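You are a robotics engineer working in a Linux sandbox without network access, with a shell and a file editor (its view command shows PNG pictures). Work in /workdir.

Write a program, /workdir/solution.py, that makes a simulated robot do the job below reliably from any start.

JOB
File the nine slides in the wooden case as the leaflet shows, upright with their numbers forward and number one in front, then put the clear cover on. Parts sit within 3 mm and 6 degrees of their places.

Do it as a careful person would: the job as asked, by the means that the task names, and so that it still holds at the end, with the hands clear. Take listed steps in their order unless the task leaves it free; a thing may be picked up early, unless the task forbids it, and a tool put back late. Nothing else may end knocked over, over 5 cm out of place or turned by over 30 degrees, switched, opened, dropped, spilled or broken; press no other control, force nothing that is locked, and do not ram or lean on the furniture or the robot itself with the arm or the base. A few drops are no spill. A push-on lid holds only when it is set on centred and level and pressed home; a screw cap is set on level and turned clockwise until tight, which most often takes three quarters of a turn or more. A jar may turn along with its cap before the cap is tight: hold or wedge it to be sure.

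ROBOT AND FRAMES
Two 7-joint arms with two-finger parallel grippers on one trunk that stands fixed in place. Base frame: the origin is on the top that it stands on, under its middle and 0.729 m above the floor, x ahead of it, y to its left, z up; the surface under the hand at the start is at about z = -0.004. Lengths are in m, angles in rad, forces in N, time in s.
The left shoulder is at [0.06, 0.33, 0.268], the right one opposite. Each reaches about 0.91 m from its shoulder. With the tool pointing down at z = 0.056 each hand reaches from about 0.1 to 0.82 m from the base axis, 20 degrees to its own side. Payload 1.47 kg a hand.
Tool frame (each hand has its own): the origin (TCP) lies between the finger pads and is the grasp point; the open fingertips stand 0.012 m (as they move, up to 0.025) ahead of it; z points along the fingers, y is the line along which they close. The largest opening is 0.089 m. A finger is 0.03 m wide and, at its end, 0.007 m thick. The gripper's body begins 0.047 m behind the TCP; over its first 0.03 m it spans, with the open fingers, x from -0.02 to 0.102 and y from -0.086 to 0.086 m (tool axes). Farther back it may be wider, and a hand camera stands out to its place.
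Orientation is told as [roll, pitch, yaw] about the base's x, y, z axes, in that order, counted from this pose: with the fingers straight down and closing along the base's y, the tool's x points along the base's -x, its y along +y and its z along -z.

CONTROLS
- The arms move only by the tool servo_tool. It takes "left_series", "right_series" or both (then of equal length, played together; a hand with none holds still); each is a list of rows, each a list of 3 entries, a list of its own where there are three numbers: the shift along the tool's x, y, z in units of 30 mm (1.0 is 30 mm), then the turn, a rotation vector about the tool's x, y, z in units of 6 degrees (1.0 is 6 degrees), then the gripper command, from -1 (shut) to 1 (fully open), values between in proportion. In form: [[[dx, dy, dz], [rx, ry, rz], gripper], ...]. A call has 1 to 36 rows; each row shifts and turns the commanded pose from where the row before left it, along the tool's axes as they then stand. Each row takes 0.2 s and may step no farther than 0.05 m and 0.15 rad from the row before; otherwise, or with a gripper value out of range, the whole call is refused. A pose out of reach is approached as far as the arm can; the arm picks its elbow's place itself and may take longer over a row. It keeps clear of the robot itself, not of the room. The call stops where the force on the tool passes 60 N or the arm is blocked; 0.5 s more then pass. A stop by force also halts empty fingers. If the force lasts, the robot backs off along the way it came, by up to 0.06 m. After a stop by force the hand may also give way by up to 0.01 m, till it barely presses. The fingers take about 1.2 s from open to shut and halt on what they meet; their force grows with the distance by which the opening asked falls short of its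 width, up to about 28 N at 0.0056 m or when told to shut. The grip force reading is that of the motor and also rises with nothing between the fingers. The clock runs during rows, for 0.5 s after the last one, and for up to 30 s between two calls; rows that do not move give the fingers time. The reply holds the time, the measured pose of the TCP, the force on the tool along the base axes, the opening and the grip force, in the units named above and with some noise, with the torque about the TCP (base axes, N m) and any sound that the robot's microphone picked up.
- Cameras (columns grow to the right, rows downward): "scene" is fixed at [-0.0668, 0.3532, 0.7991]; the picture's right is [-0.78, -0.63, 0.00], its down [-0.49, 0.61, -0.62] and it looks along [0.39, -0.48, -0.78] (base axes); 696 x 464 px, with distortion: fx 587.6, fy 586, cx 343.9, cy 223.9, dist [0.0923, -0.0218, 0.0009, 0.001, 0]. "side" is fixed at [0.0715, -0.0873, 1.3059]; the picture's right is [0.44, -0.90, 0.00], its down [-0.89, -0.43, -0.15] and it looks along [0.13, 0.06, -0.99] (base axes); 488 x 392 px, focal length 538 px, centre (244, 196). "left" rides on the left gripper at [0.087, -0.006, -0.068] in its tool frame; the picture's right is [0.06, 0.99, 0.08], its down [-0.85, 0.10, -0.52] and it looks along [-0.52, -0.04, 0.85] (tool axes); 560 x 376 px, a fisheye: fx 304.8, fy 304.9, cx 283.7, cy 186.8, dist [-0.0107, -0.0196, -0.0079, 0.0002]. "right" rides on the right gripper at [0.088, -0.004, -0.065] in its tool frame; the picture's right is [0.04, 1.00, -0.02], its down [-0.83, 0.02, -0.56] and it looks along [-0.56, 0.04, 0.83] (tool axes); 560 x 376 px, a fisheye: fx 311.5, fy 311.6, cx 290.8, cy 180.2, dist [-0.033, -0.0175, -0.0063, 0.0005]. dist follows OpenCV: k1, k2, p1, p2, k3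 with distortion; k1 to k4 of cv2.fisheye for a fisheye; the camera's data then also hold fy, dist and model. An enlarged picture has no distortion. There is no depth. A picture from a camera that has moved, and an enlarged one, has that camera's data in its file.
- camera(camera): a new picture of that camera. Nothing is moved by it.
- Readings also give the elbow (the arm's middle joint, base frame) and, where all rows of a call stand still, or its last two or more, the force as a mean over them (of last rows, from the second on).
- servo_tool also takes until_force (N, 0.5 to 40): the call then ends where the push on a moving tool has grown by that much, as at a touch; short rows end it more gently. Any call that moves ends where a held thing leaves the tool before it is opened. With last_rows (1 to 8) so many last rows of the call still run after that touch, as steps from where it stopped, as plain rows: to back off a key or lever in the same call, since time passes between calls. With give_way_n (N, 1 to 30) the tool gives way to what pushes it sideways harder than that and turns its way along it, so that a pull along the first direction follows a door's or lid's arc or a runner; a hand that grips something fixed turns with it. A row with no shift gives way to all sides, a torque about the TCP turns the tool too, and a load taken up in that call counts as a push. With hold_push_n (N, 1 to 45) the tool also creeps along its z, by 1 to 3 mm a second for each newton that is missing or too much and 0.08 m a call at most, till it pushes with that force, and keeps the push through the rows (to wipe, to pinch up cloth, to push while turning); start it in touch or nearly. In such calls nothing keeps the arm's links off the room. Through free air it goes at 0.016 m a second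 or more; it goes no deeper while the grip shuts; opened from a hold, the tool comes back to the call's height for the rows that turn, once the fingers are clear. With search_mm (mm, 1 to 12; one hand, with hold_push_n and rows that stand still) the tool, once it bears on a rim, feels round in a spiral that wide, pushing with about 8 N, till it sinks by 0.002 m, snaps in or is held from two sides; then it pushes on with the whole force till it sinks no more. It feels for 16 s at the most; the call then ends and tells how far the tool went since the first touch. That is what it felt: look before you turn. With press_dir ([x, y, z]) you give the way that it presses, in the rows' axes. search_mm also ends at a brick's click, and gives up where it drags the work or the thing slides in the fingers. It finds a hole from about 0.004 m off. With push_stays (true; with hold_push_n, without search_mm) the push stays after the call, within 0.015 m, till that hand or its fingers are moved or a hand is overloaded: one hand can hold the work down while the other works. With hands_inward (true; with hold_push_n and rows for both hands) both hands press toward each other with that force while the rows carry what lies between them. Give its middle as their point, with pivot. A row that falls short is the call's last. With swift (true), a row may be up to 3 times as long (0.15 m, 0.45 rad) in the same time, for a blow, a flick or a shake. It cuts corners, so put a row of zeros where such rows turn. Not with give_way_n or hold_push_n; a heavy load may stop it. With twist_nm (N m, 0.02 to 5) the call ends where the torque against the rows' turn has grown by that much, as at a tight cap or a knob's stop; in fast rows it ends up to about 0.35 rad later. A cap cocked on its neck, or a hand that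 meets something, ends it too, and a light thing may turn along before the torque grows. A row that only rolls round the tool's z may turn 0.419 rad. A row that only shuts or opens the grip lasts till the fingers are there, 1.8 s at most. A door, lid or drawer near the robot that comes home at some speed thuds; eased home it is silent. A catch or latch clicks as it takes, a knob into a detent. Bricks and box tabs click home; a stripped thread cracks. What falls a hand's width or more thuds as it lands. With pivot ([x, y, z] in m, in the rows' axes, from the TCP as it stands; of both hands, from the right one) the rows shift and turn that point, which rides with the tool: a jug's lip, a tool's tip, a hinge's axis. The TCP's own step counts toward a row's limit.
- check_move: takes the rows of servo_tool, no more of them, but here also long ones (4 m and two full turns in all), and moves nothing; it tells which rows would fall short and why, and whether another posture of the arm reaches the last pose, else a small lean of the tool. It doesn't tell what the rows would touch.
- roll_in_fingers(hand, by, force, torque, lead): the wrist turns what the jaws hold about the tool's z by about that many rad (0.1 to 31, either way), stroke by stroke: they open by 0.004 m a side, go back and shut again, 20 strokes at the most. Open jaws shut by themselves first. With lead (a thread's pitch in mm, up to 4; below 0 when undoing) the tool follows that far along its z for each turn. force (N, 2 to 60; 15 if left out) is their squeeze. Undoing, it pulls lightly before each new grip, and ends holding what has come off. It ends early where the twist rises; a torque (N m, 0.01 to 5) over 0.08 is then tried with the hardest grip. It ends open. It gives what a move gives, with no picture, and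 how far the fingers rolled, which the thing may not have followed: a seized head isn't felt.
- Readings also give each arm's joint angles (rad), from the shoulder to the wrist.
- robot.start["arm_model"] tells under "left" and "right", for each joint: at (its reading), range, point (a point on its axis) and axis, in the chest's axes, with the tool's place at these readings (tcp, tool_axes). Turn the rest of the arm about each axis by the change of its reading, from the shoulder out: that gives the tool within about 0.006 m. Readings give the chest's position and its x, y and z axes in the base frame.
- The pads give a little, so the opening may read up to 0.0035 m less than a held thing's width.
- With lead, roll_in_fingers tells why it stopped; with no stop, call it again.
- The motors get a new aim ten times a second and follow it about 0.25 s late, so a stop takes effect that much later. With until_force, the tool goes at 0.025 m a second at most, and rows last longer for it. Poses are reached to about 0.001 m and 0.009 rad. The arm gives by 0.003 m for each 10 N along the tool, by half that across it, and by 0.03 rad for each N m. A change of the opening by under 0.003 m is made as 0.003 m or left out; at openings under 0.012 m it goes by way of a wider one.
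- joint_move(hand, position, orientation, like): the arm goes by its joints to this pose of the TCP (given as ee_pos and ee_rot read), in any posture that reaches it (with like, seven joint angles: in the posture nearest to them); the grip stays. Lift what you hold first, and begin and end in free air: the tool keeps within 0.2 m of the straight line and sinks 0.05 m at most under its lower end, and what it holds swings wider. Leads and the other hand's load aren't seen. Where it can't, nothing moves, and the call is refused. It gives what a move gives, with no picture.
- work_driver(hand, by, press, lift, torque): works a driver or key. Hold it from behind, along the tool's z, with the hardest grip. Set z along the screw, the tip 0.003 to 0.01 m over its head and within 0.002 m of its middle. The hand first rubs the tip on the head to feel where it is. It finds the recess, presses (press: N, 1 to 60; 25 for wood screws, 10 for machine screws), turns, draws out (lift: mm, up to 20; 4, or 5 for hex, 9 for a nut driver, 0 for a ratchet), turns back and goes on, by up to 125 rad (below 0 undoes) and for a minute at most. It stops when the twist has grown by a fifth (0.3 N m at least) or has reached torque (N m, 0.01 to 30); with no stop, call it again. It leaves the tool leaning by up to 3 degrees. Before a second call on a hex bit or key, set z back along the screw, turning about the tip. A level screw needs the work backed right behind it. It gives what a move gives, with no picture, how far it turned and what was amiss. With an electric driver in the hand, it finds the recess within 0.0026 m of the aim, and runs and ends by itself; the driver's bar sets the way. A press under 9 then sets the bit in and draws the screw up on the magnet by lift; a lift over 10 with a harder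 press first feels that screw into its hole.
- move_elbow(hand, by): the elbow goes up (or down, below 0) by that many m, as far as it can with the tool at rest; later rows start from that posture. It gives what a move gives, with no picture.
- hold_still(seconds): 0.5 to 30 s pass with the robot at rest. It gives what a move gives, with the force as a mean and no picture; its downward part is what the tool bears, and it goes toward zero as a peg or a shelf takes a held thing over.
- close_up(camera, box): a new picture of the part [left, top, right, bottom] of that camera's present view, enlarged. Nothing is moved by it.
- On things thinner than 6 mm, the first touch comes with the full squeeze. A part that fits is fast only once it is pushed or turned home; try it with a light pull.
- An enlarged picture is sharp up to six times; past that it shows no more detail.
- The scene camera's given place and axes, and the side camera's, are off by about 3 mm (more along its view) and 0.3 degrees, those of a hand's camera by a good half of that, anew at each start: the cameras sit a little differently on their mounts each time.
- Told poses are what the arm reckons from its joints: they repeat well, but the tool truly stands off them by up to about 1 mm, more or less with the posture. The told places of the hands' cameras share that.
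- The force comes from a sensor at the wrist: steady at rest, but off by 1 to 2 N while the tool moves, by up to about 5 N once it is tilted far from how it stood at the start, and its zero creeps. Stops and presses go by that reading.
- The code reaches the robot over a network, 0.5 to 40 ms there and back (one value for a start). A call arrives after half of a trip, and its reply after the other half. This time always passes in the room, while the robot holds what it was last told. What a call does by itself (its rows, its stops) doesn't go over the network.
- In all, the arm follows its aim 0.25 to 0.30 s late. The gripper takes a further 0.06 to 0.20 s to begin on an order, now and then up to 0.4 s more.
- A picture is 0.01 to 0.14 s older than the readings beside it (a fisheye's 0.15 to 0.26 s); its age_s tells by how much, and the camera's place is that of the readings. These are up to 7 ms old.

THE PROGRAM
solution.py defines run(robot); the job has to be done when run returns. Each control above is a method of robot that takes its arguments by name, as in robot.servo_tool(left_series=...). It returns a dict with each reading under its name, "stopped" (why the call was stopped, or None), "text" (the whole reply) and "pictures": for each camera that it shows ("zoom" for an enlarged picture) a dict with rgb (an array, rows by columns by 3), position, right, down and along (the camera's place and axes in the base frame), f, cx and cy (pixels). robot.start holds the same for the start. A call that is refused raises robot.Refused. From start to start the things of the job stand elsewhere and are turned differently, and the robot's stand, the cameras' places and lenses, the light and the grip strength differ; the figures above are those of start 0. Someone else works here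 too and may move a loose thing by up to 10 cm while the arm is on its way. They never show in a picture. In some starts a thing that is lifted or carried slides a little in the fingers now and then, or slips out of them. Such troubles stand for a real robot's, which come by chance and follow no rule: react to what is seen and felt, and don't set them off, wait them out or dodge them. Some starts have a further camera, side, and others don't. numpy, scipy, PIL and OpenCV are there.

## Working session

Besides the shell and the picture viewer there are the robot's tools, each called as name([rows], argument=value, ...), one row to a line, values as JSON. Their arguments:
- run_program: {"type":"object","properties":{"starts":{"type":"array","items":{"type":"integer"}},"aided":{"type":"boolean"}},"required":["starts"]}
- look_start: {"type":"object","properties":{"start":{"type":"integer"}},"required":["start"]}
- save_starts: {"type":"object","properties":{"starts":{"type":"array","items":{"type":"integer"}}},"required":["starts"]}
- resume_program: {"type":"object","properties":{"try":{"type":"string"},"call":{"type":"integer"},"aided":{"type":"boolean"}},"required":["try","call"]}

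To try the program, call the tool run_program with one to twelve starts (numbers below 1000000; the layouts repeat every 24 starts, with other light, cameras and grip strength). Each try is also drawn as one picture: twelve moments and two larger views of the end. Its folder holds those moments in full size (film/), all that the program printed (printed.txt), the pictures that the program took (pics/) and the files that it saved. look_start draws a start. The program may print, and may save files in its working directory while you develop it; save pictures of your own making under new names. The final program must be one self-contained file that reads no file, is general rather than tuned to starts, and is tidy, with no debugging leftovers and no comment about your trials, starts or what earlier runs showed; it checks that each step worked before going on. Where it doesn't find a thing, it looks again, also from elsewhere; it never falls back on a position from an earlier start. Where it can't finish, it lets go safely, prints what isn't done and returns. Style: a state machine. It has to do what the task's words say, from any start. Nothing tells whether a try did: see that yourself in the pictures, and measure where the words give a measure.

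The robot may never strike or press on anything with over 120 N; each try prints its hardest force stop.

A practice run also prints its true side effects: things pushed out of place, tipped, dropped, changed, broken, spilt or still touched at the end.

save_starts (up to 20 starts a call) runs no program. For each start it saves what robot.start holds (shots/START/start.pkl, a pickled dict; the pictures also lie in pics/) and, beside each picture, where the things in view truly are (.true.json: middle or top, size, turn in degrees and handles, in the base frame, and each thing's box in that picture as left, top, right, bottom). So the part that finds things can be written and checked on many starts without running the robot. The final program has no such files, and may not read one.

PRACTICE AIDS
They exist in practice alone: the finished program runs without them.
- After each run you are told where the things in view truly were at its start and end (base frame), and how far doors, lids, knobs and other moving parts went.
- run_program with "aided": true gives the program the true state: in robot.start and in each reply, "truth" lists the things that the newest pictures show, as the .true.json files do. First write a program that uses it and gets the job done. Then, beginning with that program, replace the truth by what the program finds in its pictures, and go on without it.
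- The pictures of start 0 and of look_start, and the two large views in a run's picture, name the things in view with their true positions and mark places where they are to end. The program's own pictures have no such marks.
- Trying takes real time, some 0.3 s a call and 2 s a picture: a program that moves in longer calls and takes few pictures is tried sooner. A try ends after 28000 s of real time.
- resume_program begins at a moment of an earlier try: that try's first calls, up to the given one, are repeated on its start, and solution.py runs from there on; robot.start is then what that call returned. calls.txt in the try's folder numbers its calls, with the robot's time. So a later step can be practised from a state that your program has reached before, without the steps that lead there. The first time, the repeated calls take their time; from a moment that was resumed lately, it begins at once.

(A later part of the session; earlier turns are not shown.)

```bash
cd /workdir && cat src/p4*.py
```

```text
# ---------------------------------------------------------------- the things of the job
# Sizes are nominal; the common scale of the set is measured on the case.
# Case: origin under the middle, x from the front to the back. Cover: origin at the foot of its knob.
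# Slide: origin in the middle, z up, the number on the face toward -x.

NUMBERS, BLANK = range(1, 10), 0
PITCH, FLOOR, SHOULDER, RIM = 18 * MM, 11.4 * MM, 26 * MM, 35.3 * MM
BOARD = vec(-102.5, -250, -5) * MM, vec(102.5, 250, 0) * MM
CASE_BOX = vec(-99, -46, 0) * MM, vec(99, 46, 35.3) * MM
PLINTH = vec(-97.9, -45.4, 0) * MM, vec(97.9, 45.4, 6) * MM
CASE_BODY = vec(-90.7, -35.7, 6) * MM, vec(90.7, 35.7, 26) * MM
CASE_WALLS = [(vec(-86, 20.8, 0) * MM, vec(86, 31, 35.3) * MM), (vec(81.4, -31, 0) * MM, vec(86, 31, 35.3) * MM)]
RIB = vec(-6, 20.8, 0) * MM, vec(6, 31, 32) * MM
NAME_PLATE = vec(-92, -21, 5) * MM, vec(-90, 21, 27) * MM
PAPER = vec(81, 20) * MM
SLIDE = vec(1.5, 25, 25) * MM
LEANING = vec(2.4, 26, 25) * MM
HOLDER = vec(-7, -18, -26) * MM, vec(7, 18, -15) * MM
SLOT_PLAY = 0.5 * MM, 1 * MM, 3 * MM, 0.03, 0.04, 0.02, 0
WINDOW = vec(0, -17.5, -14.5) * MM, vec(0, 17.5, 8.5) * MM
LABEL_HEIGHT, LABEL_TYPE_SIZE = 16.3 * MM, 1.6
COVER_BODY = vec(-89, -34, -43) * MM, vec(89, 34, 0) * MM
COVER_BOX = vec(-89, -34, -43) * MM, vec(89, 34, 10.8) * MM
KNOB = vec(-20, -8, -0.5) * MM, vec(20, 8, 10.8) * MM

# The digits 1 to 9 as printed on the case's floor: 28 rows of 24 dots, 0.25 mm each.
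DOT = 0.25 * MM
GLYPHS = [np.unpackbits(np.frombuffer(bytes.fromhex(text), np.uint8)).reshape(28, 24).astype(np.float32) for text in (
    "00000000fc0003fc0007fc000ffc001f7c001c7c00107c00007c00007c00007c00007c00007c00007c00"
    "007c00007c00007c00007c00007c00007c00007c0000fe001ffff01ffff01ffff01fffe0000000000000",
    "00000001ff0007ff8007ffc00fefe01f83e01f03e00e01e00003e00003e00007e00007c0000fc0003f80"
    "007f0000fe0001f80003f00007e0000fc0000f80001f80001ffff01ffff01ffff01fffe0000000000000",
    "00000000ff0003ffc007ffe00fffe00f83e00f01f00f01f00001f00001e00003e0003fc0007f00007f00"
    "007fc00007e00001f00001f00001f01f01f01f81f00fc3f00fffe007ffe003ff80007e00000000000000",
    "000000001f80001f80003f80003f80007f8000ff8000f78001e78003c78003c7800787800f07800f0780"
    "1e07801c07803c07c07ffff07ffff87ffff87ffff8000fc0000780000780000780000780000000000000",
    "0000000fffe00fffe00fffe00fffc00f80000f00000f00000f00000f00000fff801fffc01fffe01fcfe0"
    "0f03f00001f00001f00001f00001f00001f01f01f01f83e00fffe00fffc007ff8001fe00000000000000",
    "000000007f0001ff8003ffc003ffe007c3e00781c00f80000f80000f00000f0e001f3f801fffc01fffe0"
    "1fc3f01f81f01f01f00f00f00f00f00f81f00f81f007c3f007ffe003ffc001ff80007f00000000000000",
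    "0000000000003fffe03fffe03fffe01fffe00003e00003c00007c0000f80000f00001f00001e00003e00"
    "007c00007c0000f80000f80000f80001f00001f00001f00003f00003e00003e00003e00003e000000000",
    "00000000000000fe0003ff8007ffc007e7e00f83f00f81f00f81f00f81f00f81f00783e007e7c003ff80"
    "01ff8007ffc00fc3e00f81f01f01f01f00f01f00f01f01f00f81f00fc3f007ffe003ffc000ff00000000",
    "000000000000007e0003ff8007ffc00fffc00fc7e00f83e01f81f01f01f01f01f01f01f01f81f00f83f0"
    "0fe7f007fff003fff001f9f00001f00001f00001e00f03e00f83e00fffc007ff8003ff0001fe00000000",
)]


def slot_x(number):
    return (number - 5) * PITCH


def slot_pose(case, number):
    return case @ Pose([slot_x(number), 0, FLOOR + SLIDE[2]])


def case_walls(case):
    return [Box(case.turned(UP * side), *wall) for side in (0, np.pi) for wall in CASE_WALLS]


def case_ribs(case):
    """The cores of the ribs between the slots."""
    return [Box(case.turned(UP * side) @ Pose([slot_x(number + 0.5), 0, 0]), *RIB)
            for side in (0, np.pi) for number in range(10)]


def slide_box(pose, margin=0.0):
    return Box(pose, -SLIDE - margin, SLIDE + margin)


def ground_box(level):
    return Box(Pose(UP * level), [-2, -2, -2], [2, 2, 0])


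def surroundings(board):
    """Generous bounds of the leaflet, which leans away behind the board, and of the stack of trays beside it."""
    back, side, _ = BOARD[1] * board.scale
    leaflet = board.rigid() @ Pose([back + 0.02, 0, 0], turn([0, 0.6, 0]))
    trays = board.rigid() @ Pose([back + 0.045, 0.015 - side, 0])
    return [Box(leaflet, [0, -0.3, -0.05], [0.3, 0.23, 0.32]), Box(trays, [0, -0.4, -0.05], [0.3, 0, 0.28])]


def floor_digit_outline(number):
    ink = cv2.GaussianBlur(cv2.resize(np.pad(GLYPHS[number - 1], 2), None, fx=4, fy=4), (0, 0), 2.5)
    contours, _ = cv2.findContours((ink > 0.45).astype(np.uint8), cv2.RETR_LIST, cv2.CHAIN_APPROX_NONE)
    column, row = np.vstack(contours)[::18, 0].T
    by_row, by_column = np.gradient(ink)
    flat = np.zeros(len(row))
    outward = unit(np.c_[by_row[row, column], by_column[row, column], flat])
    points = np.c_[slot_x(number) - 5.4 * MM + (63.5 - row) * DOT / 4, (55.5 - column) * DOT / 4, flat + FLOOR]
    return np.c_[points, np.cross(UP, outward), outward, flat + DARK]


def floor_outline():
    rows = [floor_digit_outline(number) for number in NUMBERS]
    for side in (-1, 1):
        x, y = side * PAPER
        rows.append(edge(vec(-0.96 * x, y, FLOOR), vec(0.96 * x, y, FLOOR), vec(0, -side, 0), DARK, 3 * MM))
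        rows.append(edge(vec(x, -0.9 * y, FLOOR), vec(x, 0.9 * y, FLOOR), vec(-side, 0, 0), WOOD, 3 * MM))
    return np.vstack(rows)


FLOOR_OUTLINE = floor_outline()


def case_blocks(case, filed):
    return case_walls(case) + [slide_box(slot_pose(case, number), 0.5 * MM) for number in filed]


def case_outline(filed):
    """Plinth, wooden body, and as much of the printed floor as lies outside the filed slides' shade."""
    origin, floor = Pose(np.zeros(3)), FLOOR_OUTLINE
    blocks = case_blocks(origin, filed)
    for number in filed:
        floor = floor[np.abs(floor[:, 0] - slot_x(number)) > 0.7 * PITCH]

    def outline(eye):
        plinth = box_outline(*PLINTH, eye, DARK, 4 * MM)
        plinth = plinth[~Box(origin, *CASE_BODY).hides(plinth[:, :3], eye)]
        body = box_outline(*CASE_BODY, eye, WOOD, 3 * MM)
        body = body[Box(origin, *NAME_PLATE).distance(body[:, :3]) > 0]
        rows = np.vstack([plinth, body, floor])
        return rows[~np.any([block.hides(rows[:, :3], eye) for block in blocks], axis=0)]
    return outline


def slide_rim(eye):
    return box_outline(-SLIDE, SLIDE, eye, ANY, 1.5 * MM, radius=1.15 * MM)


def slide_outline(eye):
    rows = [slide_rim(eye)]
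    if abs(unit(eye)[0]) > 0.2:
        face = vec(np.sign(eye[0]) * SLIDE[0], 0, 0)
        rows.append(box_outline(WINDOW[0] + face, WINDOW[1] + face, 100 * face, ANY, 2.5 * MM))
    return np.vstack(rows)


def knob_outline(eye):
    return box_outline(*KNOB, eye, DARK, 1.2 * MM, radius=1.5 * MM)


def cover_outline(eye):
    return np.vstack([knob_outline(eye), box_outline(*COVER_BODY, eye, FAINT, 4 * MM)])


def frame_breaks(pose, views, blocks):
    """The share of the way round a slide's frame at which its colour breaks. A real frame is plain."""
    breaks, size = [np.zeros(10)], vec(0, 21, 21) * MM
    for view in views:
        way = unit(pose.local(view.eye))
        face = vec(np.sign(way[0]) * SLIDE[0], 0, 0)
        rows = box_outline(face - size, face + size, 100 * face, ANY, 2 * MM)
        off_label = (rows[:, 2] < 20 * MM) | (np.abs(rows[:, 1]) > 11 * MM)
        rows = rows[off_label & view.sees(pose.world(rows[:, :3]), blocks)]
        if abs(way[0]) > 0.25 and len(rows):
            a, b = (view.colours(pose.world(rows[:, :3] + step * rows[:, 3:6])) for step in (-MM, MM))
            breaks.append(np.linalg.norm(a - b, axis=-1) > 0.1 * (0.5 + a.mean(-1)))
    return np.concatenate(breaks).mean()


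def read_label(pose, view, blocks=()):
    """The number on the face that the view shows, BLANK for a plain face, None if it cannot be told."""
    way = unit(pose.local(view.eye))
    side, step = np.sign(way[0]), DOT * LABEL_TYPE_SIZE
    points = pose.world(grid([side * SLIDE[0]], side * np.arange(-17.5, 18) * step,
                             LABEL_HEIGHT - np.arange(-19.5, 20) * step))
    if abs(way[0]) < 0.15:
        return None
    patch = np.ascontiguousarray(view.colours(points).mean(-1).T)
    if (patch - cv2.GaussianBlur(patch, (0, 0), 8))[8:-8, 8:-8].std() < 0.05 * (patch.mean() + 0.2):
        return BLANK if view.sees(points, blocks).mean() > 0.8 else None
    scores = [cv2.matchTemplate(-patch, cv2.GaussianBlur(glyph, (0, 0), 0.9), cv2.TM_CCOEFF_NORMED).max()
              for glyph in GLYPHS]
    note('label', int(np.argmax(scores)) + 1, np.sort(scores)[:-3:-1])
    return int(np.argmax(scores)) + 1 if max(scores) > 0.8 else None


# ---------------------------------------------------------------- finding things

class Plan:
    """A level grid on which views are laid out and searched."""

    def __init__(self, centre, half, step):
        self.step = step
        self.xs, self.ys = (np.arange(c - h, c + h, step) for c, h in zip(centre, half))

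    def points(self, z):
        return grid(self.xs, self.ys, [z])

    def picture(self, view, z):
        points = self.points(z)
        seen = cv2.resize(view.sees(points[::4, ::4]).astype(np.float32), points.shape[1::-1])
        return view.colours(points), (seen > 0.99).astype(np.float32)

    def mean(self, image, yaw, *rectangles):
        """Weighted means of the image over rectangles (x, y, half x, half y, weight) turned by yaw."""
        extent = int(max(np.hypot(abs(x) + a, abs(y) + b) for x, y, a, b, _ in rectangles) / self.step) + 1
        span = np.arange(-extent, extent + 1) * self.step
        local, kernel = grid(span, span, [0]) @ turn_z(yaw), 0
        for x, y, a, b, weight in rectangles:
            inside = np.clip((vec(a, b) - np.abs(local[..., :2] - [x, y])) / self.step + 0.5, 0, 1).prod(-1)
            kernel = kernel + weight * inside / inside.sum()
        return cv2.filter2D(image.astype(np.float32), -1, kernel.astype(np.float32), borderType=cv2.BORDER_CONSTANT)

    def best(self, score_at, yaws, count, apart, z):
        """The places and yaws with the highest scores."""
        top, top_yaw = np.full((len(self.xs), len(self.ys)), -np.inf), np.zeros((len(self.xs), len(self.ys)))
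        for yaw in yaws:
            score = score_at(yaw)
            top, top_yaw = np.maximum(top, score), np.where(score > top, yaw, top_yaw)
        rows, columns = np.nonzero(top == ndimage.maximum_filter(top, 1 + 2 * int(apart / self.step)))
        order = np.argsort(-top[rows, columns])[:count]
        return [(vec(self.xs[i], self.ys[j], z), top_yaw[i, j]) for i, j in zip(rows[order], columns[order])]


def edge_map(picture, seen):
    """A function that gives, for a direction, how clearly each cell lies on an edge across it."""
    brightness = 0.5 + picture.mean(-1, keepdims=True)
    along_x, along_y = (slope * 2 / brightness for slope in np.gradient(picture, axis=(0, 1)))
    xx, xy, yy = (along_x ** 2).sum(-1), (along_x * along_y).sum(-1), (along_y ** 2).sum(-1)

    def across(yaw):
        c, s = np.cos(yaw), np.sin(yaw)
        power = np.maximum(c * c * xx + 2 * c * s * xy + s * s * yy, 0)
        return seen * power / (power + 4 * np.maximum(xx + yy - power, 0) + 0.09 ** 2)
    return across


def best_fit(fits):
    return max(fits, key=lambda fit: fit.support)


def distinct(fits, apart):
    kept = []
    for fit in sorted(fits, key=lambda fit: -fit.support):
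        if all(np.linalg.norm(fit.pose.p - other.pose.p) > apart for other in kept):
            kept.append(fit)
    return kept


def case_candidates(view, centre, half, scale):
    """Places where a wooden box stands on a dark plinth."""
    plan, slopes = Plan(centre, np.add(half, 0.1), 2 * MM), []
    darkness, warmth = (-0.6, -0.6, -0.6), (1.5, 0, -1.5)
    for z, weights in ((0.002, darkness), (CASE_BODY[0][2], warmth), (CASE_BODY[1][2], warmth)):
        picture, seen = plan.picture(view, centre[2] + z)
        slopes.append(np.stack(np.gradient(picture @ weights), -1) * (seen / (0.5 + picture.mean(-1)))[..., None])
    to_eye = (view.eye - plan.points(0))[..., :2]
    within = (np.abs(plan.points(0) - centre)[..., :2] < half).all(-1)

    def clear(drop):
        return cv2.dilate(np.maximum(drop, 0) / (np.abs(drop) + 0.06), np.ones((3, 3)))

    def score_at(yaw):
        sides = []
        for quarter in range(4):
            way, axis = yaw + quarter * np.pi / 2, quarter % 2
            outward = turn_z(way)[:2, 0]
            dark, near, far = (clear(-slope @ outward) for slope in slopes)
            wood = np.where(to_eye @ outward > 0, near, far)
            parts = (dark, PLINTH[1] * scale, 0.5), (wood, CASE_BODY[1] * scale, 1)
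            sides.append(sum(plan.mean(image, way, (size[axis], 0, MM, 0.9 * size[1 - axis], weight))
                             for image, size, weight in parts))
        return np.sqrt(np.maximum(sides, 0)).sum(0) * within
    guesses = plan.best(score_at, np.radians(np.arange(-90, 90, 3)), 4, 0.015, centre[2])
    return [Pose(p, turn_z(yaw), scale) for p, yaw in guesses]


def fit_case(guesses, view, filed):
    """The best fit of the case near any of these rough guesses."""
    spread = 0.009, 0.005, 0, 0, 0, 0.05, 0.03
    return best_fit(Fit(guess @ Pose(np.zeros(3), scale=scale), case_outline(filed), [view], spread)
                    for guess in guesses for scale in (0.95, 1, 1.05))


def find_board(view, case):
    """The board on which the case stands, with its x pointing away from the robot."""
    plan, (length, width, _) = Plan(case.p, (0.26, 0.42), 3 * MM), BOARD[1] * case.scale
    across = edge_map(*plan.picture(view, case.p[2]))
    near = (np.abs(plan.points(0) - case.p)[..., :2] < 0.12).all(-1)

    def score_at(yaw):
        ways = yaw + np.arange(4) * np.pi / 2
        sides = [plan.mean(across(way), way, (distance, 0, 2 * MM, extent, 1))
                 for way, (distance, extent) in zip(ways, 2 * [(length, width), (width, length)])]
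        return np.sqrt(np.maximum(sides, 0) + 0.1).sum(0) * near
    (p, yaw), = plan.best(score_at, np.radians(np.arange(-30, 31, 1.0)), 1, 0.01, case.p[2])
    return Pose(p, turn_z(yaw), case.scale)


def find_standing_slides(views, centre, half, level, scale):
    """Upright slides: a top edge and two sides that show in all views alike."""
    plan, (thick, wide, high) = Plan(centre, (half, half), 1 * MM), SLIDE * scale
    tops, posts, seen_by = [], 0, 0
    for view in views:
        picture, seen = plan.picture(view, level + 2 * high - 0.4 * MM)
        tops.append(edge_map(picture, seen))
        seen_by = seen_by + seen
        beside = unit(np.cross(UP, plan.points(0) - view.eye)) * MM
        for z in np.linspace(0.5, 1.8, 5) * high + level:
            a, b = view.colours(plan.points(z) + beside), view.colours(plan.points(z) - beside)
            power = ((a - b) ** 2).sum(-1) / (0.5 + a.mean(-1)) ** 2
            posts = posts + seen * power / (power + 0.09 ** 2) / 5
    posts = ndimage.maximum_filter(posts, 3)

    def score_at(yaw):
        score = plan.mean(posts, yaw, (0, wide, MM, MM, 0.4), (0, -wide, MM, MM, 0.4))
        facing = [(plan.points(0) - view.eye) @ turn_z(yaw)[:, 0] > 0 for view in views]
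        edges = [top(yaw) for top in tops]
        for side in (-1, 1):
            image, x = sum(e * (f == (side > 0)) for e, f in zip(edges, facing)), side * thick
            score = score + plan.mean(image, yaw, (x, 0, 0.7 * MM, 0.9 * wide, 1),
                                      (x, 1.35 * wide, 0.7 * MM, 0.2 * wide, -0.3),
                                      (x, -1.35 * wide, 0.7 * MM, 0.2 * wide, -0.3))
        return score / np.maximum(seen_by, 2.4)
    guesses = plan.best(score_at, np.radians(np.arange(-90, 90, 4)), 24, 6 * MM, level + high)
    fits = [Fit(Pose(p, turn_z(yaw), scale), slide_outline, views, [0.002, 0.005, 0.002, 0, 0.02, 0.06, 0], reach=0.004)
            for p, yaw in guesses]
    return distinct([fit for fit in fits if len(fit.traces) > 1], 12 * MM)


def plain_quadrangles(plan, view, z):
    """The corners, on the plan, of four-cornered patches of one colour and of about a slide's size."""
    picture, seen = plan.picture(view, z)
    change = np.linalg.norm(np.concatenate(np.gradient(picture, axis=(0, 1)), -1), axis=-1) / (0.5 + picture.mean(-1))
    found = []
    for limit in (0.012, 0.02, 0.035, 0.06, 0.1):
        plain = cv2.morphologyEx(((change < limit) * seen).astype(np.uint8), cv2.MORPH_OPEN, np.ones((2, 2)))
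        for contour in cv2.findContours(plain, cv2.RETR_LIST, cv2.CHAIN_APPROX_SIMPLE)[0]:
            hull = cv2.convexHull(contour).astype(np.float32)
            area = cv2.contourArea(hull)
            if len(hull) < 4 or not 3e-4 < area * plan.step ** 2 < 4e-3:
                continue
            quadrangle = cv2.approxPolyN(hull, 4, ensure_convex=True).reshape(-1, 2)
            if len(quadrangle) == 4 and area > 0.88 * cv2.contourArea(quadrangle):
                points = np.c_[quadrangle[:, ::-1] * plan.step + [plan.xs[0], plan.ys[0]], np.full(4, z)]
                if all(np.linalg.norm(points[:, None] - other, axis=-1).min(1).max() > 4 * MM for other in found):
                    found.append(points)
    return found


def rough_support(pose, views, shifts):
    """How clearly a slide's rim shows in all views, for each shift of the pose."""
    run = np.linspace(-0.8, 0.8, 6) * SLIDE[1]
    ends = vec(-1, 1) * SLIDE[1]
    rim = np.vstack([grid([0], run, ends).reshape(-1, 3), grid([0], ends, run).reshape(-1, 3)])
    total = 0
    for view in views:
        inner, outer = (view.colours(pose.world(rim * size) + shifts[:, None]) for size in (0.86, 1.16))
        contrast = np.linalg.norm(inner - outer, axis=-1)
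        uneven = np.linalg.norm(inner - np.median(inner, axis=1, keepdims=True), axis=-1)
        total = total + (contrast / (contrast + 2 * uneven + 0.08)).mean(1)
    return total / len(views)


def fit_any_way_up(guess, views, spread, blocks=()):
    """A slide near the guess. Its window lies off the middle and tells which edge is the top."""
    return best_fit(Fit(guess.turned([quarter * np.pi / 2, 0, 0]), slide_outline, views, spread, blocks)
                    for quarter in range(4))


def find_fallen_slides(views, centre, half, level, scale, blocks):
    """Slides that lie or lean in any way, by their plain square frames."""
    plan, guesses = Plan(centre, (half, half), 0.6 * MM), []
    square = np.array([[-1.0, 1, 0], [1, 1, 0], [1, -1, 0], [-1, -1, 0]]) * SLIDE[1] * scale
    for view in views:
        for points in plain_quadrangles(plan, view, level):
            rays = (points - view.eye) @ TOOL_DOWN
            _, spins, places, _ = cv2.solvePnPGeneric(square, rays[:, :2] / rays[:, 2:], np.eye(3), None,
                                                      flags=cv2.SOLVEPNP_IPPE)
            for spin, place in zip(spins, places):
                pose = Pose(view.eye, TOOL_DOWN) @ Pose(place.ravel(), turn(spin), scale).turned([0, np.pi / 2, 0])
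                if abs(pose.p[2] - level - 0.02) < 0.08:
                    ray = pose.p - view.eye
                    shifts = (level + np.arange(-0.006, 0.075, 0.0015) - pose.p[2])[:, None] * ray / ray[2]
                    support = rough_support(pose, views, shifts)
                    guesses.append((support.max(), pose.shifted(shifts[support.argmax()])))
    guesses.sort(key=lambda guess: -guess[0])
    fits = [Fit(pose, slide_rim, views, [0.004, 0.004, 0.004, 0.08, 0.2, 0.2, 0], blocks) for _, pose in guesses[:40]]
    fits = distinct([fit for fit in fits if len(fit.traces) > 1 and fit.support > 0.4], 12 * MM)
    return [fit_any_way_up(fit.pose, views, [0.002, 0.002, 0.002, 0.04, 0.08, 0.08, 0], blocks) for fit in fits]


def solid_ones(fits, solids):
    """The fitted slides that cut neither into the solids nor into a slide that fits better."""
    kept, solids = [], list(solids)
    for fit in distinct(fits, 8 * MM):
        sheet = Box(fit.pose, -SLIDE * [0, 0.9, 0.9], SLIDE * [0, 0.9, 0.9]).points(1 * MM)
        if all(solid.distance(sheet).min() > -1 * MM for solid in solids):
            kept.append(fit)
            solids.append(slide_box(fit.pose))
    return kept


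def knob_candidates(views, plan, z, scale, count):
    """Level poses of the cover at which the top of its dark knob may lie at this height."""
    laid = [plan.picture(view, z) for view in views]
    light = np.log(np.max([picture.max(-1) * seen for picture, seen in laid], axis=0) + 0.1)
    light[sum(seen for _, seen in laid) < 2] = np.median(light)
    x, y, top = KNOB[1] * scale
    sides = [side for k in (-1, 1) for side in ((0, k * (y + 5 * MM), x, 3 * MM), (k * (x + 5 * MM), 0, 3 * MM, y))]

    def score_at(yaw):
        return np.min([plan.mean(light, yaw, (0, 0, x - MM, y - MM, -1), (*side, 1)) for side in sides], axis=0)
    guesses = plan.best(score_at, np.radians(np.arange(-90, 90, 7.5)), count, 0.015, z - top)
    return [Pose(p, turn_z(yaw), scale) for p, yaw in guesses]


def find_standing_cover(views, centre, half, level, scale):
    """The cover as it stands on the board, or None."""
    guesses = knob_candidates(views, Plan(centre, (half, half), 1.5 * MM), level + 53.8 * MM * scale, scale, 5)
    fit = best_fit(Fit(guess, cover_outline, views, [0.004, 0.003, 0.005, 0, 0, 0.12, 0]) for guess in guesses)
    return fit


def find_fallen_cover(views, centre, half, level, scale):
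    """The cover at any height and rolled any way about its length, or None."""
    plan = Plan(centre, (half, half), 2 * MM)
    guesses = [guess for z in np.arange(0.008, 0.12, 0.012) for guess in knob_candidates(views, plan, level + z, scale, 3)]
    knobs = distinct([Fit(guess, knob_outline, views, [0.004, 0.004, 0.007, 0.4, 0.3, 0.12, 0]) for guess in guesses], 0.02)
    middle = Pose(UP * KNOB[1][2] / 2)
    fits = [Fit((knob.pose @ middle).turned([roll, 0, 0]) @ middle.inverse(), cover_outline, views,
                [0.003, 0.003, 0.004, 0.17, 0.12, 0.07, 0], reach=0.01)
            for knob in knobs[:4] for roll in np.radians(np.arange(0, 360, 20))]
    return best_fit(Fit(fit.pose, cover_outline, views, [0.002, 0.002, 0.003, 0.1, 0.05, 0.03, 0]) for fit in sorted(fits, key=lambda f: -f.support)[:6]), knobs, fits


def calibrate_camera(case, fits, with_scale):
    """The case's pose and the error of the camera's mount that explain the fits from all sides."""
    traces = [fit.traces[0] for fit in fits]
    free = vec(1, 1, 1, 0, 0, 1, with_scale)

    def residuals(x):
        pose, mount, wobble = case.nudged(x[:7] * free), np.r_[x[7:13], 0], x[13:].reshape(-1, 3)
        errors = [(t.moves(pose, t.view.told.nudged(mount).shifted(w)) - t.found) * np.sqrt(t.weight) / (0.5 * MM)
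                  for t, w in zip(traces, wobble)]
        return np.concatenate([*errors, x[:7] / 0.1, x[7:10] / (2 * MM), x[10:13] / 0.003, x[13:] / (0.2 * MM)])
    x = least_squares(residuals, np.zeros(13 + 3 * len(traces)), x_scale=MM, max_nfev=15).x
    return case.nudged(x[:7] * free), Pose(np.zeros(3)).nudged(np.r_[x[7:13], 0]), np.abs(x[13:]).max()
```

```bash
cd /workdir && cat src/p5*.py src/p6*.py
```

```text
# ---------------------------------------------------------------- arms

class Trouble(Exception):
    """A step did not work."""


class Link:
    """The robot and its newest readings."""

    def __init__(self, robot):
        self.robot, self.readings, self.at_rest = robot, robot.start, True

    def call(self, control, **arguments):
        try:
            reply = getattr(self.robot, control)(**arguments)
        except self.robot.Refused as refusal:
            raise Trouble(f"{control} was refused: {refusal}")
        if "left_ee_pos" in reply:
            self.readings, self.at_rest = reply, control == "hold_still"
        return reply

    def rest(self):
        """Pictures lag behind the readings, so the arms must have stood for a moment."""
        if not self.at_rest:
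            self.call("hold_still", seconds=0.5)


class Arm:
    FULL_OPENING = 0.0888
    SIGHT = 0.34          # angle from the tool's z to the middle of the camera's free field
    POST_RADIUS = 0.08    # room that the hand leaves round the arms' bases and the mast between them

    def __init__(self, link, name, room):
        self.link, self.name = link, name
        self.side = 1 if name == "left" else -1
        start = link.robot.start
        self.model = {key: np.array(value, float) for key, value in start["arm_model"][name].items()}
        self.chest = Pose(start["chest position"], np.array(start["chest axes"], float).T)
        self.shoulder = self.chest.world(self.model["point"][0])
        self.opening, self.room = self.FULL_OPENING, room
        picture = link.call("camera", camera=name)["pictures"][name]
        self.lens = Lens(picture)
        self.mount = self.pose.inverse() @ camera_pose(picture)
        self.correction = Pose(np.zeros(3))
        self.home = Pose([0.44, 0.32 * self.side, 0.42], tool_axes(self.side * np.pi / 2))

    def read(self, key):
        return np.array(self.link.readings[f"{self.name}_{key}"], float)

    @property
    def pose(self):
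        return Pose(self.read("ee_pos"), Rotation.from_euler("xyz", self.read("ee_rot")).as_matrix() @ TOOL_DOWN)

    @property
    def joints(self):
        return self.read("joint angles")

    @property
    def width(self):
        return float(self.read("grip_width"))

    @property
    def force(self):
        return self.read("wrist_force")

    @property
    def parked(self):
        return np.linalg.norm(self.pose.p - self.home.p) < 0.03

    # kinematics

    def azimuth(self, point):
        return np.arctan2(point[1] - self.shoulder[1], point[0] - self.shoulder[0])

    def forward(self, joints):
        """The tool's pose, and a point and the axis of each joint."""
        frame, points, axes = self.chest, [], []
        for point, axis, change in zip(self.model["point"], self.model["axis"], joints - self.model["at"]):
            points.append(frame.world(point))
            axes.append(frame.R @ axis)
            R = turn(unit(axis) * change)
            frame = frame @ Pose(point - R @ point, R)
        return frame @ Pose(self.model["tcp"], self.model["tool_axes"].T), np.array(points), np.array(axes)

    def lean(self, joints):
        """How far the elbow stands beside the upright plane through shoulder and wrist."""
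        points = self.forward(joints)[1]
        return unit(np.cross(UP, points[4] - self.shoulder)) @ (points[3] - self.shoulder)

    def solve(self, goal, reserve=0.06):
        """Joint angles that reach the pose with the elbow high and some reserve in each joint, or None."""
        low, high = self.model["range"].T.copy()
        low[2:6], high[2:5] = (-1.26, 0.6, -1.56, 0.09), (1.26, high[3] + 0.03, 1.56)
        low, high = low + reserve, high - reserve
        azimuth = self.azimuth(goal.world([0, 0, -0.2]))
        twist = wrap(self.side * (yaw_of(goal) - azimuth) - np.pi)
        for q7 in (twist, -np.sign(twist) * 2.9):
            q = np.clip([-self.side * azimuth, -0.2, 0, 2.2, 0, 1.1, q7], low, high)
            for step in range(40):
                tool, points, axes = self.forward(q)
                beside = unit(np.cross(UP, points[4] - self.shoulder))
                pull = 0.3 if step < 20 else 0.0
                elbow = np.cross(axes, points[3] - points) @ beside * (np.arange(7) < 3)
                jacobian = np.vstack([np.cross(axes, tool.p - points).T, 0.3 * axes.T, pull * elbow])
                error = np.r_[goal.p - tool.p, 0.3 * cv2.Rodrigues(goal.R @ tool.R.T)[0].ravel(),
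                              -pull * beside @ (points[3] - self.shoulder)]
                if np.abs(error[:6]).max() < 1 * MM and abs(error[6]) < 3 * MM:
                    break
                free = np.ones(7)
                for _ in range(2):
                    part = jacobian * free
                    change = part.T @ np.linalg.solve(part @ part.T + 1e-4 * np.eye(7), error)
                    free = ~(((q <= low) & (change < 0)) | ((q >= high) & (change > 0)))
                q = np.clip(q + change * min(1, 0.5 / (np.abs(change).max() + 1e-9)), low, high)
            else:
                continue
            if abs(self.lean(q)) < 0.16:
                return q
        return None

    def posture(self, goal):
        for reserve in (0.06, -0.06):
            joints = self.solve(goal, reserve)
            if joints is not None:
                return joints
        raise Trouble(f"the {self.name} hand cannot reach {goal.p.round(3)}")

    def post_distance(self, points):
        posts = self.shoulder[:2] * [[1, 1], [1, -1], [0, 0]]
        low = points[points[:, 2] < self.shoulder[2]]
        return np.linalg.norm(low[:, None, :2] - posts, axis=-1).min(initial=1) - self.POST_RADIUS

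    def reaches(self, *goals, opening=FULL_OPENING, margin=0.0):
        return all(self.post_distance(goal.world(hand_points(opening))) > 0
                   and clearance(goal, opening, self.room) > margin and self.solve(goal) is not None for goal in goals)

    def passes(self, start, end):
        """Whether the straight way between the poses keeps off the room, or no nearer to it than its ends."""
        gaps = [clearance(start.toward(end, share), self.opening, self.room) for share in np.linspace(0, 1, 11)]
        return min(gaps) > min(0, gaps[0], gaps[-1]) - 3 * MM

    def can_turn_at(self, point):
        return min([self.post_distance(point[None]), *(box.distance(point) for box in self.room)]) > 0.13

    # motion

    def servo(self, steps, **options):
        """Plays steps given in the tool's own frame. Returns whether a touch that was asked for ended them."""
        grip = float(np.clip(2 * self.opening / self.FULL_OPENING - 1, -1, 1))
        rows = [[(step.p / 0.03).tolist(), (rotvec_of(step.R) / np.radians(6)).tolist(), grip] for step in steps]
        for first in range(0, len(rows), 36):
            reply = self.link.call("servo_tool", **{f"{self.name}_series": rows[first:first + 36]}, **options)
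            if reply["stopped"]:
                if "until_force" in options and "force" in reply["stopped"]:
                    return True
                raise Trouble(reply["stopped"])
        return False

    def glide(self, *goals, stride=0.035, **options):
        """Goes through the poses in straight lines."""
        steps, last = [], self.pose
        for goal in goals:
            start, spin = last, rotvec_of(goal.R @ last.R.T)
            count = int(max(np.linalg.norm(goal.p - start.p) / stride, np.linalg.norm(spin) / 0.14)) + 1
            for share in np.arange(1, count + 1) / count:
                pose = start.toward(goal, share)
                steps.append(last.inverse() @ pose)
                last = pose
        return self.servo(steps, **options)

    def arrive(self, goal, stride=0.035):
        """Goes to the pose and makes sure that it got there."""
        for _ in range(3):
            self.glide(goal, stride=stride)
            if self.pose.near(goal, 3 * MM, 0.025):
                return
        raise Trouble(f"the {self.name} hand fell short of {goal.p.round(3)}")

    def move_to(self, point, stride=0.012):
        """Goes to the point without turning, which is more exact than a move that also turns."""
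        self.glide(Pose(point, self.pose.R), stride=stride)

    def feel_to(self, point, force=5):
        """Goes toward the point until a touch holds it up. Returns how far short of the point it ends."""
        for stride in (4 * MM, *4 * [2 * MM]):
            before = self.pose
            if not self.glide(Pose(point, before.R), stride=stride, until_force=force) or self.pose.near(before, MM):
                break
        return np.linalg.norm(point - self.pose.p)

    def back_off(self, distance):
        self.move_to(self.pose.world([0, 0, -distance]))

    def set_opening(self, opening):
        self.opening = opening
        self.servo([Pose(np.zeros(3))] * 2)

    def swing(self, goal, joints):
        angles = Rotation.from_matrix(goal.R @ TOOL_DOWN).as_euler("xyz")
        reply = self.link.call("joint_move", hand=self.name, position=goal.p.tolist(),
                               orientation=angles.tolist(), like=joints.tolist())
        if reply["stopped"]:
            raise Trouble(reply["stopped"])

    def upright(self, point, twist):
        """The pose at the point with the fingers down and the last joint at about this angle."""
        return Pose(point, tool_axes(self.azimuth(point) + self.side * (np.clip(twist, -2.7, 2.7) + np.pi)))

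    def travel(self, goal, height, middle):
        """Goes to the pose, no lower than height on the way. Long turns of the wrist are made
        by the joints and near the middle of the work, which keeps elbow and camera off the room."""
        joints = self.posture(goal)
        start, end = (pose.at_height(max(height, pose.p[2])) for pose in (self.pose, goal))
        long_turn = abs(joints[6] - self.joints[6]) > 1.7 or abs(self.lean(self.joints) - self.lean(joints)) > 0.1
        if long_turn or not self.passes(start, end):
            places = sorted(np.linspace(start.p, end.p, 9), key=lambda p: np.linalg.norm((p - middle)[:2]))
            for x, y, z in (*places, middle, middle + 0.3 * UP):
                point = vec(min(x, middle[0] + 0.03), y, max(z, middle[2] + 0.14))
                before, after = self.upright(point, self.joints[6]), self.upright(point, joints[6])
                if self.can_turn_at(point) and self.passes(start, before) and self.passes(after, end) \
                        and self.reaches(after):
                    self.glide(start, before)
                    self.swing(after, self.solve(after))
                    start = after
                    break
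        self.glide(start, end, goal)

    def park(self):
        if not self.parked:
            self.glide(self.pose.at_height(max(0.34, self.pose.p[2])), stride=0.045)
            self.swing(self.home, self.solve(self.home))

    # seeing

    def viewpoint(self, eye, target, yaw):
        """The tool pose of this yaw whose camera is at eye and sees target clear of the fingers."""
        way = turn_z(yaw).T @ (target - eye)
        R = tool_axes(yaw, self.SIGHT - np.arctan2(way[0], -way[2]))
        return Pose(eye - R @ self.mount.p, R)

    def look(self, points=None):
        """A picture from the hand's camera, enlarged to the points if any are given."""
        self.link.rest()
        if points is None:
            picture = self.link.call("camera", camera=self.name)["pictures"][self.name]
        else:
            pixels = self.lens.pixels((self.pose @ self.mount @ self.correction).local(points))
            low = np.clip(pixels.min(0) - 6, 0, self.lens.size - 40)
            high = np.clip(pixels.max(0) + 6, low + 40, self.lens.size)
            box = [int(v) for v in (*low, *high)]
            picture = self.link.call("close_up", camera=self.name, box=box)["pictures"]["zoom"]
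        return View(picture, self.correction, finger_boxes(self.pose, self.width, 2.5 * MM))


# ---------------------------------------------------------------- grips

class Grip:
    """A way to hold a thing: the fingertips' pose in its frame, the width between them and how far they enclose it."""

    def __init__(self, tips, width, depth, cost, play=9 * MM):
        self.tool = tips @ Pose([0, 0, -fingertip(width)])
        self.width, self.opening, self.depth, self.cost = width, width + play, depth, cost

    def on(self, pose):
        return pose.rigid() @ self.tool

    def thing(self, tool, scale):
        return tool @ self.tool.inverse() @ Pose(np.zeros(3), scale=scale)

    def slid_to(self, tool):
        grip = copy.copy(self)
        grip.tool = tool
        return grip


def slide_grips(scale):
    """Grips on the faces from each edge, and grips across two edges from many angles."""
    thick, half, _ = SLIDE * scale
    grips = []
    for quarter, camera in itertools.product(range(4), (0, np.pi)):
        rolled = Pose(np.zeros(3), turn([quarter * np.pi / 2, 0, 0]))
        for depth, offset in itertools.product((18, 11, 6), (0, -12, 12, -24, 24)):
            tips = Pose([0, offset * MM, half - depth * MM], tool_axes(camera + np.pi / 2))
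            grips.append(Grip(rolled @ tips, 2 * thick, depth * MM, 0.04 * (18 - depth) + 0.015 * abs(offset)))
        for angle, offset in itertools.product((0, -15, 15, -30, 30, -75, 75, -90, 90), (0, -8, 8, -16, 16, -24, 24)):
            steep = abs(angle) < 45
            if abs(offset) < 10 or not steep:
                tips = Pose(UP * steep * 10 * MM, turn([0, np.radians(angle), 0]) @ tool_axes(camera))
                cost = 0.6 + 0.01 * abs(offset) + 0.15 * (quarter % 2)
                grips.append(Grip(rolled @ tips @ Pose([offset * MM, 0, MM]), 2 * half, 18 * MM, cost))
    return grips


def cover_grips(scale):
    """Deep grips across the cover's sides, and grips on its knob."""
    _, half, top = COVER_BODY[1] * scale
    grips = []
    for quarter in range(4):
        axes, cost = tool_axes(quarter * np.pi / 2), (0, 0.4, 0.1, 0.4)[quarter]
        knob = 2 * KNOB[1][1 - quarter % 2] * scale
        grips.append(Grip(Pose(UP * (top + 1.5 * MM), axes), knob, 12 * MM, cost + 0.5, play=14 * MM))
        if quarter % 2 == 0:
            grips.append(Grip(Pose(UP * (top - 28 * MM), axes), 2 * half, 28 * MM, cost, play=12 * MM))
    return grips


def case_solids(case):
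    """The case as an obstacle. Its tops are set low, since a guarded touch from above does no harm."""
    low = case.shifted(-UP * 2.5 * MM)
    sides = [Box(low.turned(UP * side), CASE_BODY[0] * [1, -0.8, 0], CASE_BODY[1]) for side in (0, np.pi)]
    return case_walls(low) + sides + [Box(low, *PLINTH), Box(low, CASE_BODY[0], vec(*CASE_BODY[1][:2], FLOOR))]


def meeting_poses(giver, given, taken, middle):
    """Poses of a slide in the air at which each hand comes from its own side and from above."""
    a, b = given.tool.R[:, 2], taken.tool.R[:, 2]
    if a @ b < -0.9:
        return
    across, up = unit(b - a) * giver.side, -unit(a + b)
    level = np.array([np.cross(across, up), across, up])
    for height, x, yaw, roll in itertools.product((0.13, 0.2), (0.33, 0.38), (0, 0.4, -0.4), (0, 0.25, -0.25)):
        yield Pose([x, np.clip(middle[1], -0.05, 0.1), middle[2] + height], turn_z(yaw) @ turn([roll, 0, 0]) @ level)
```

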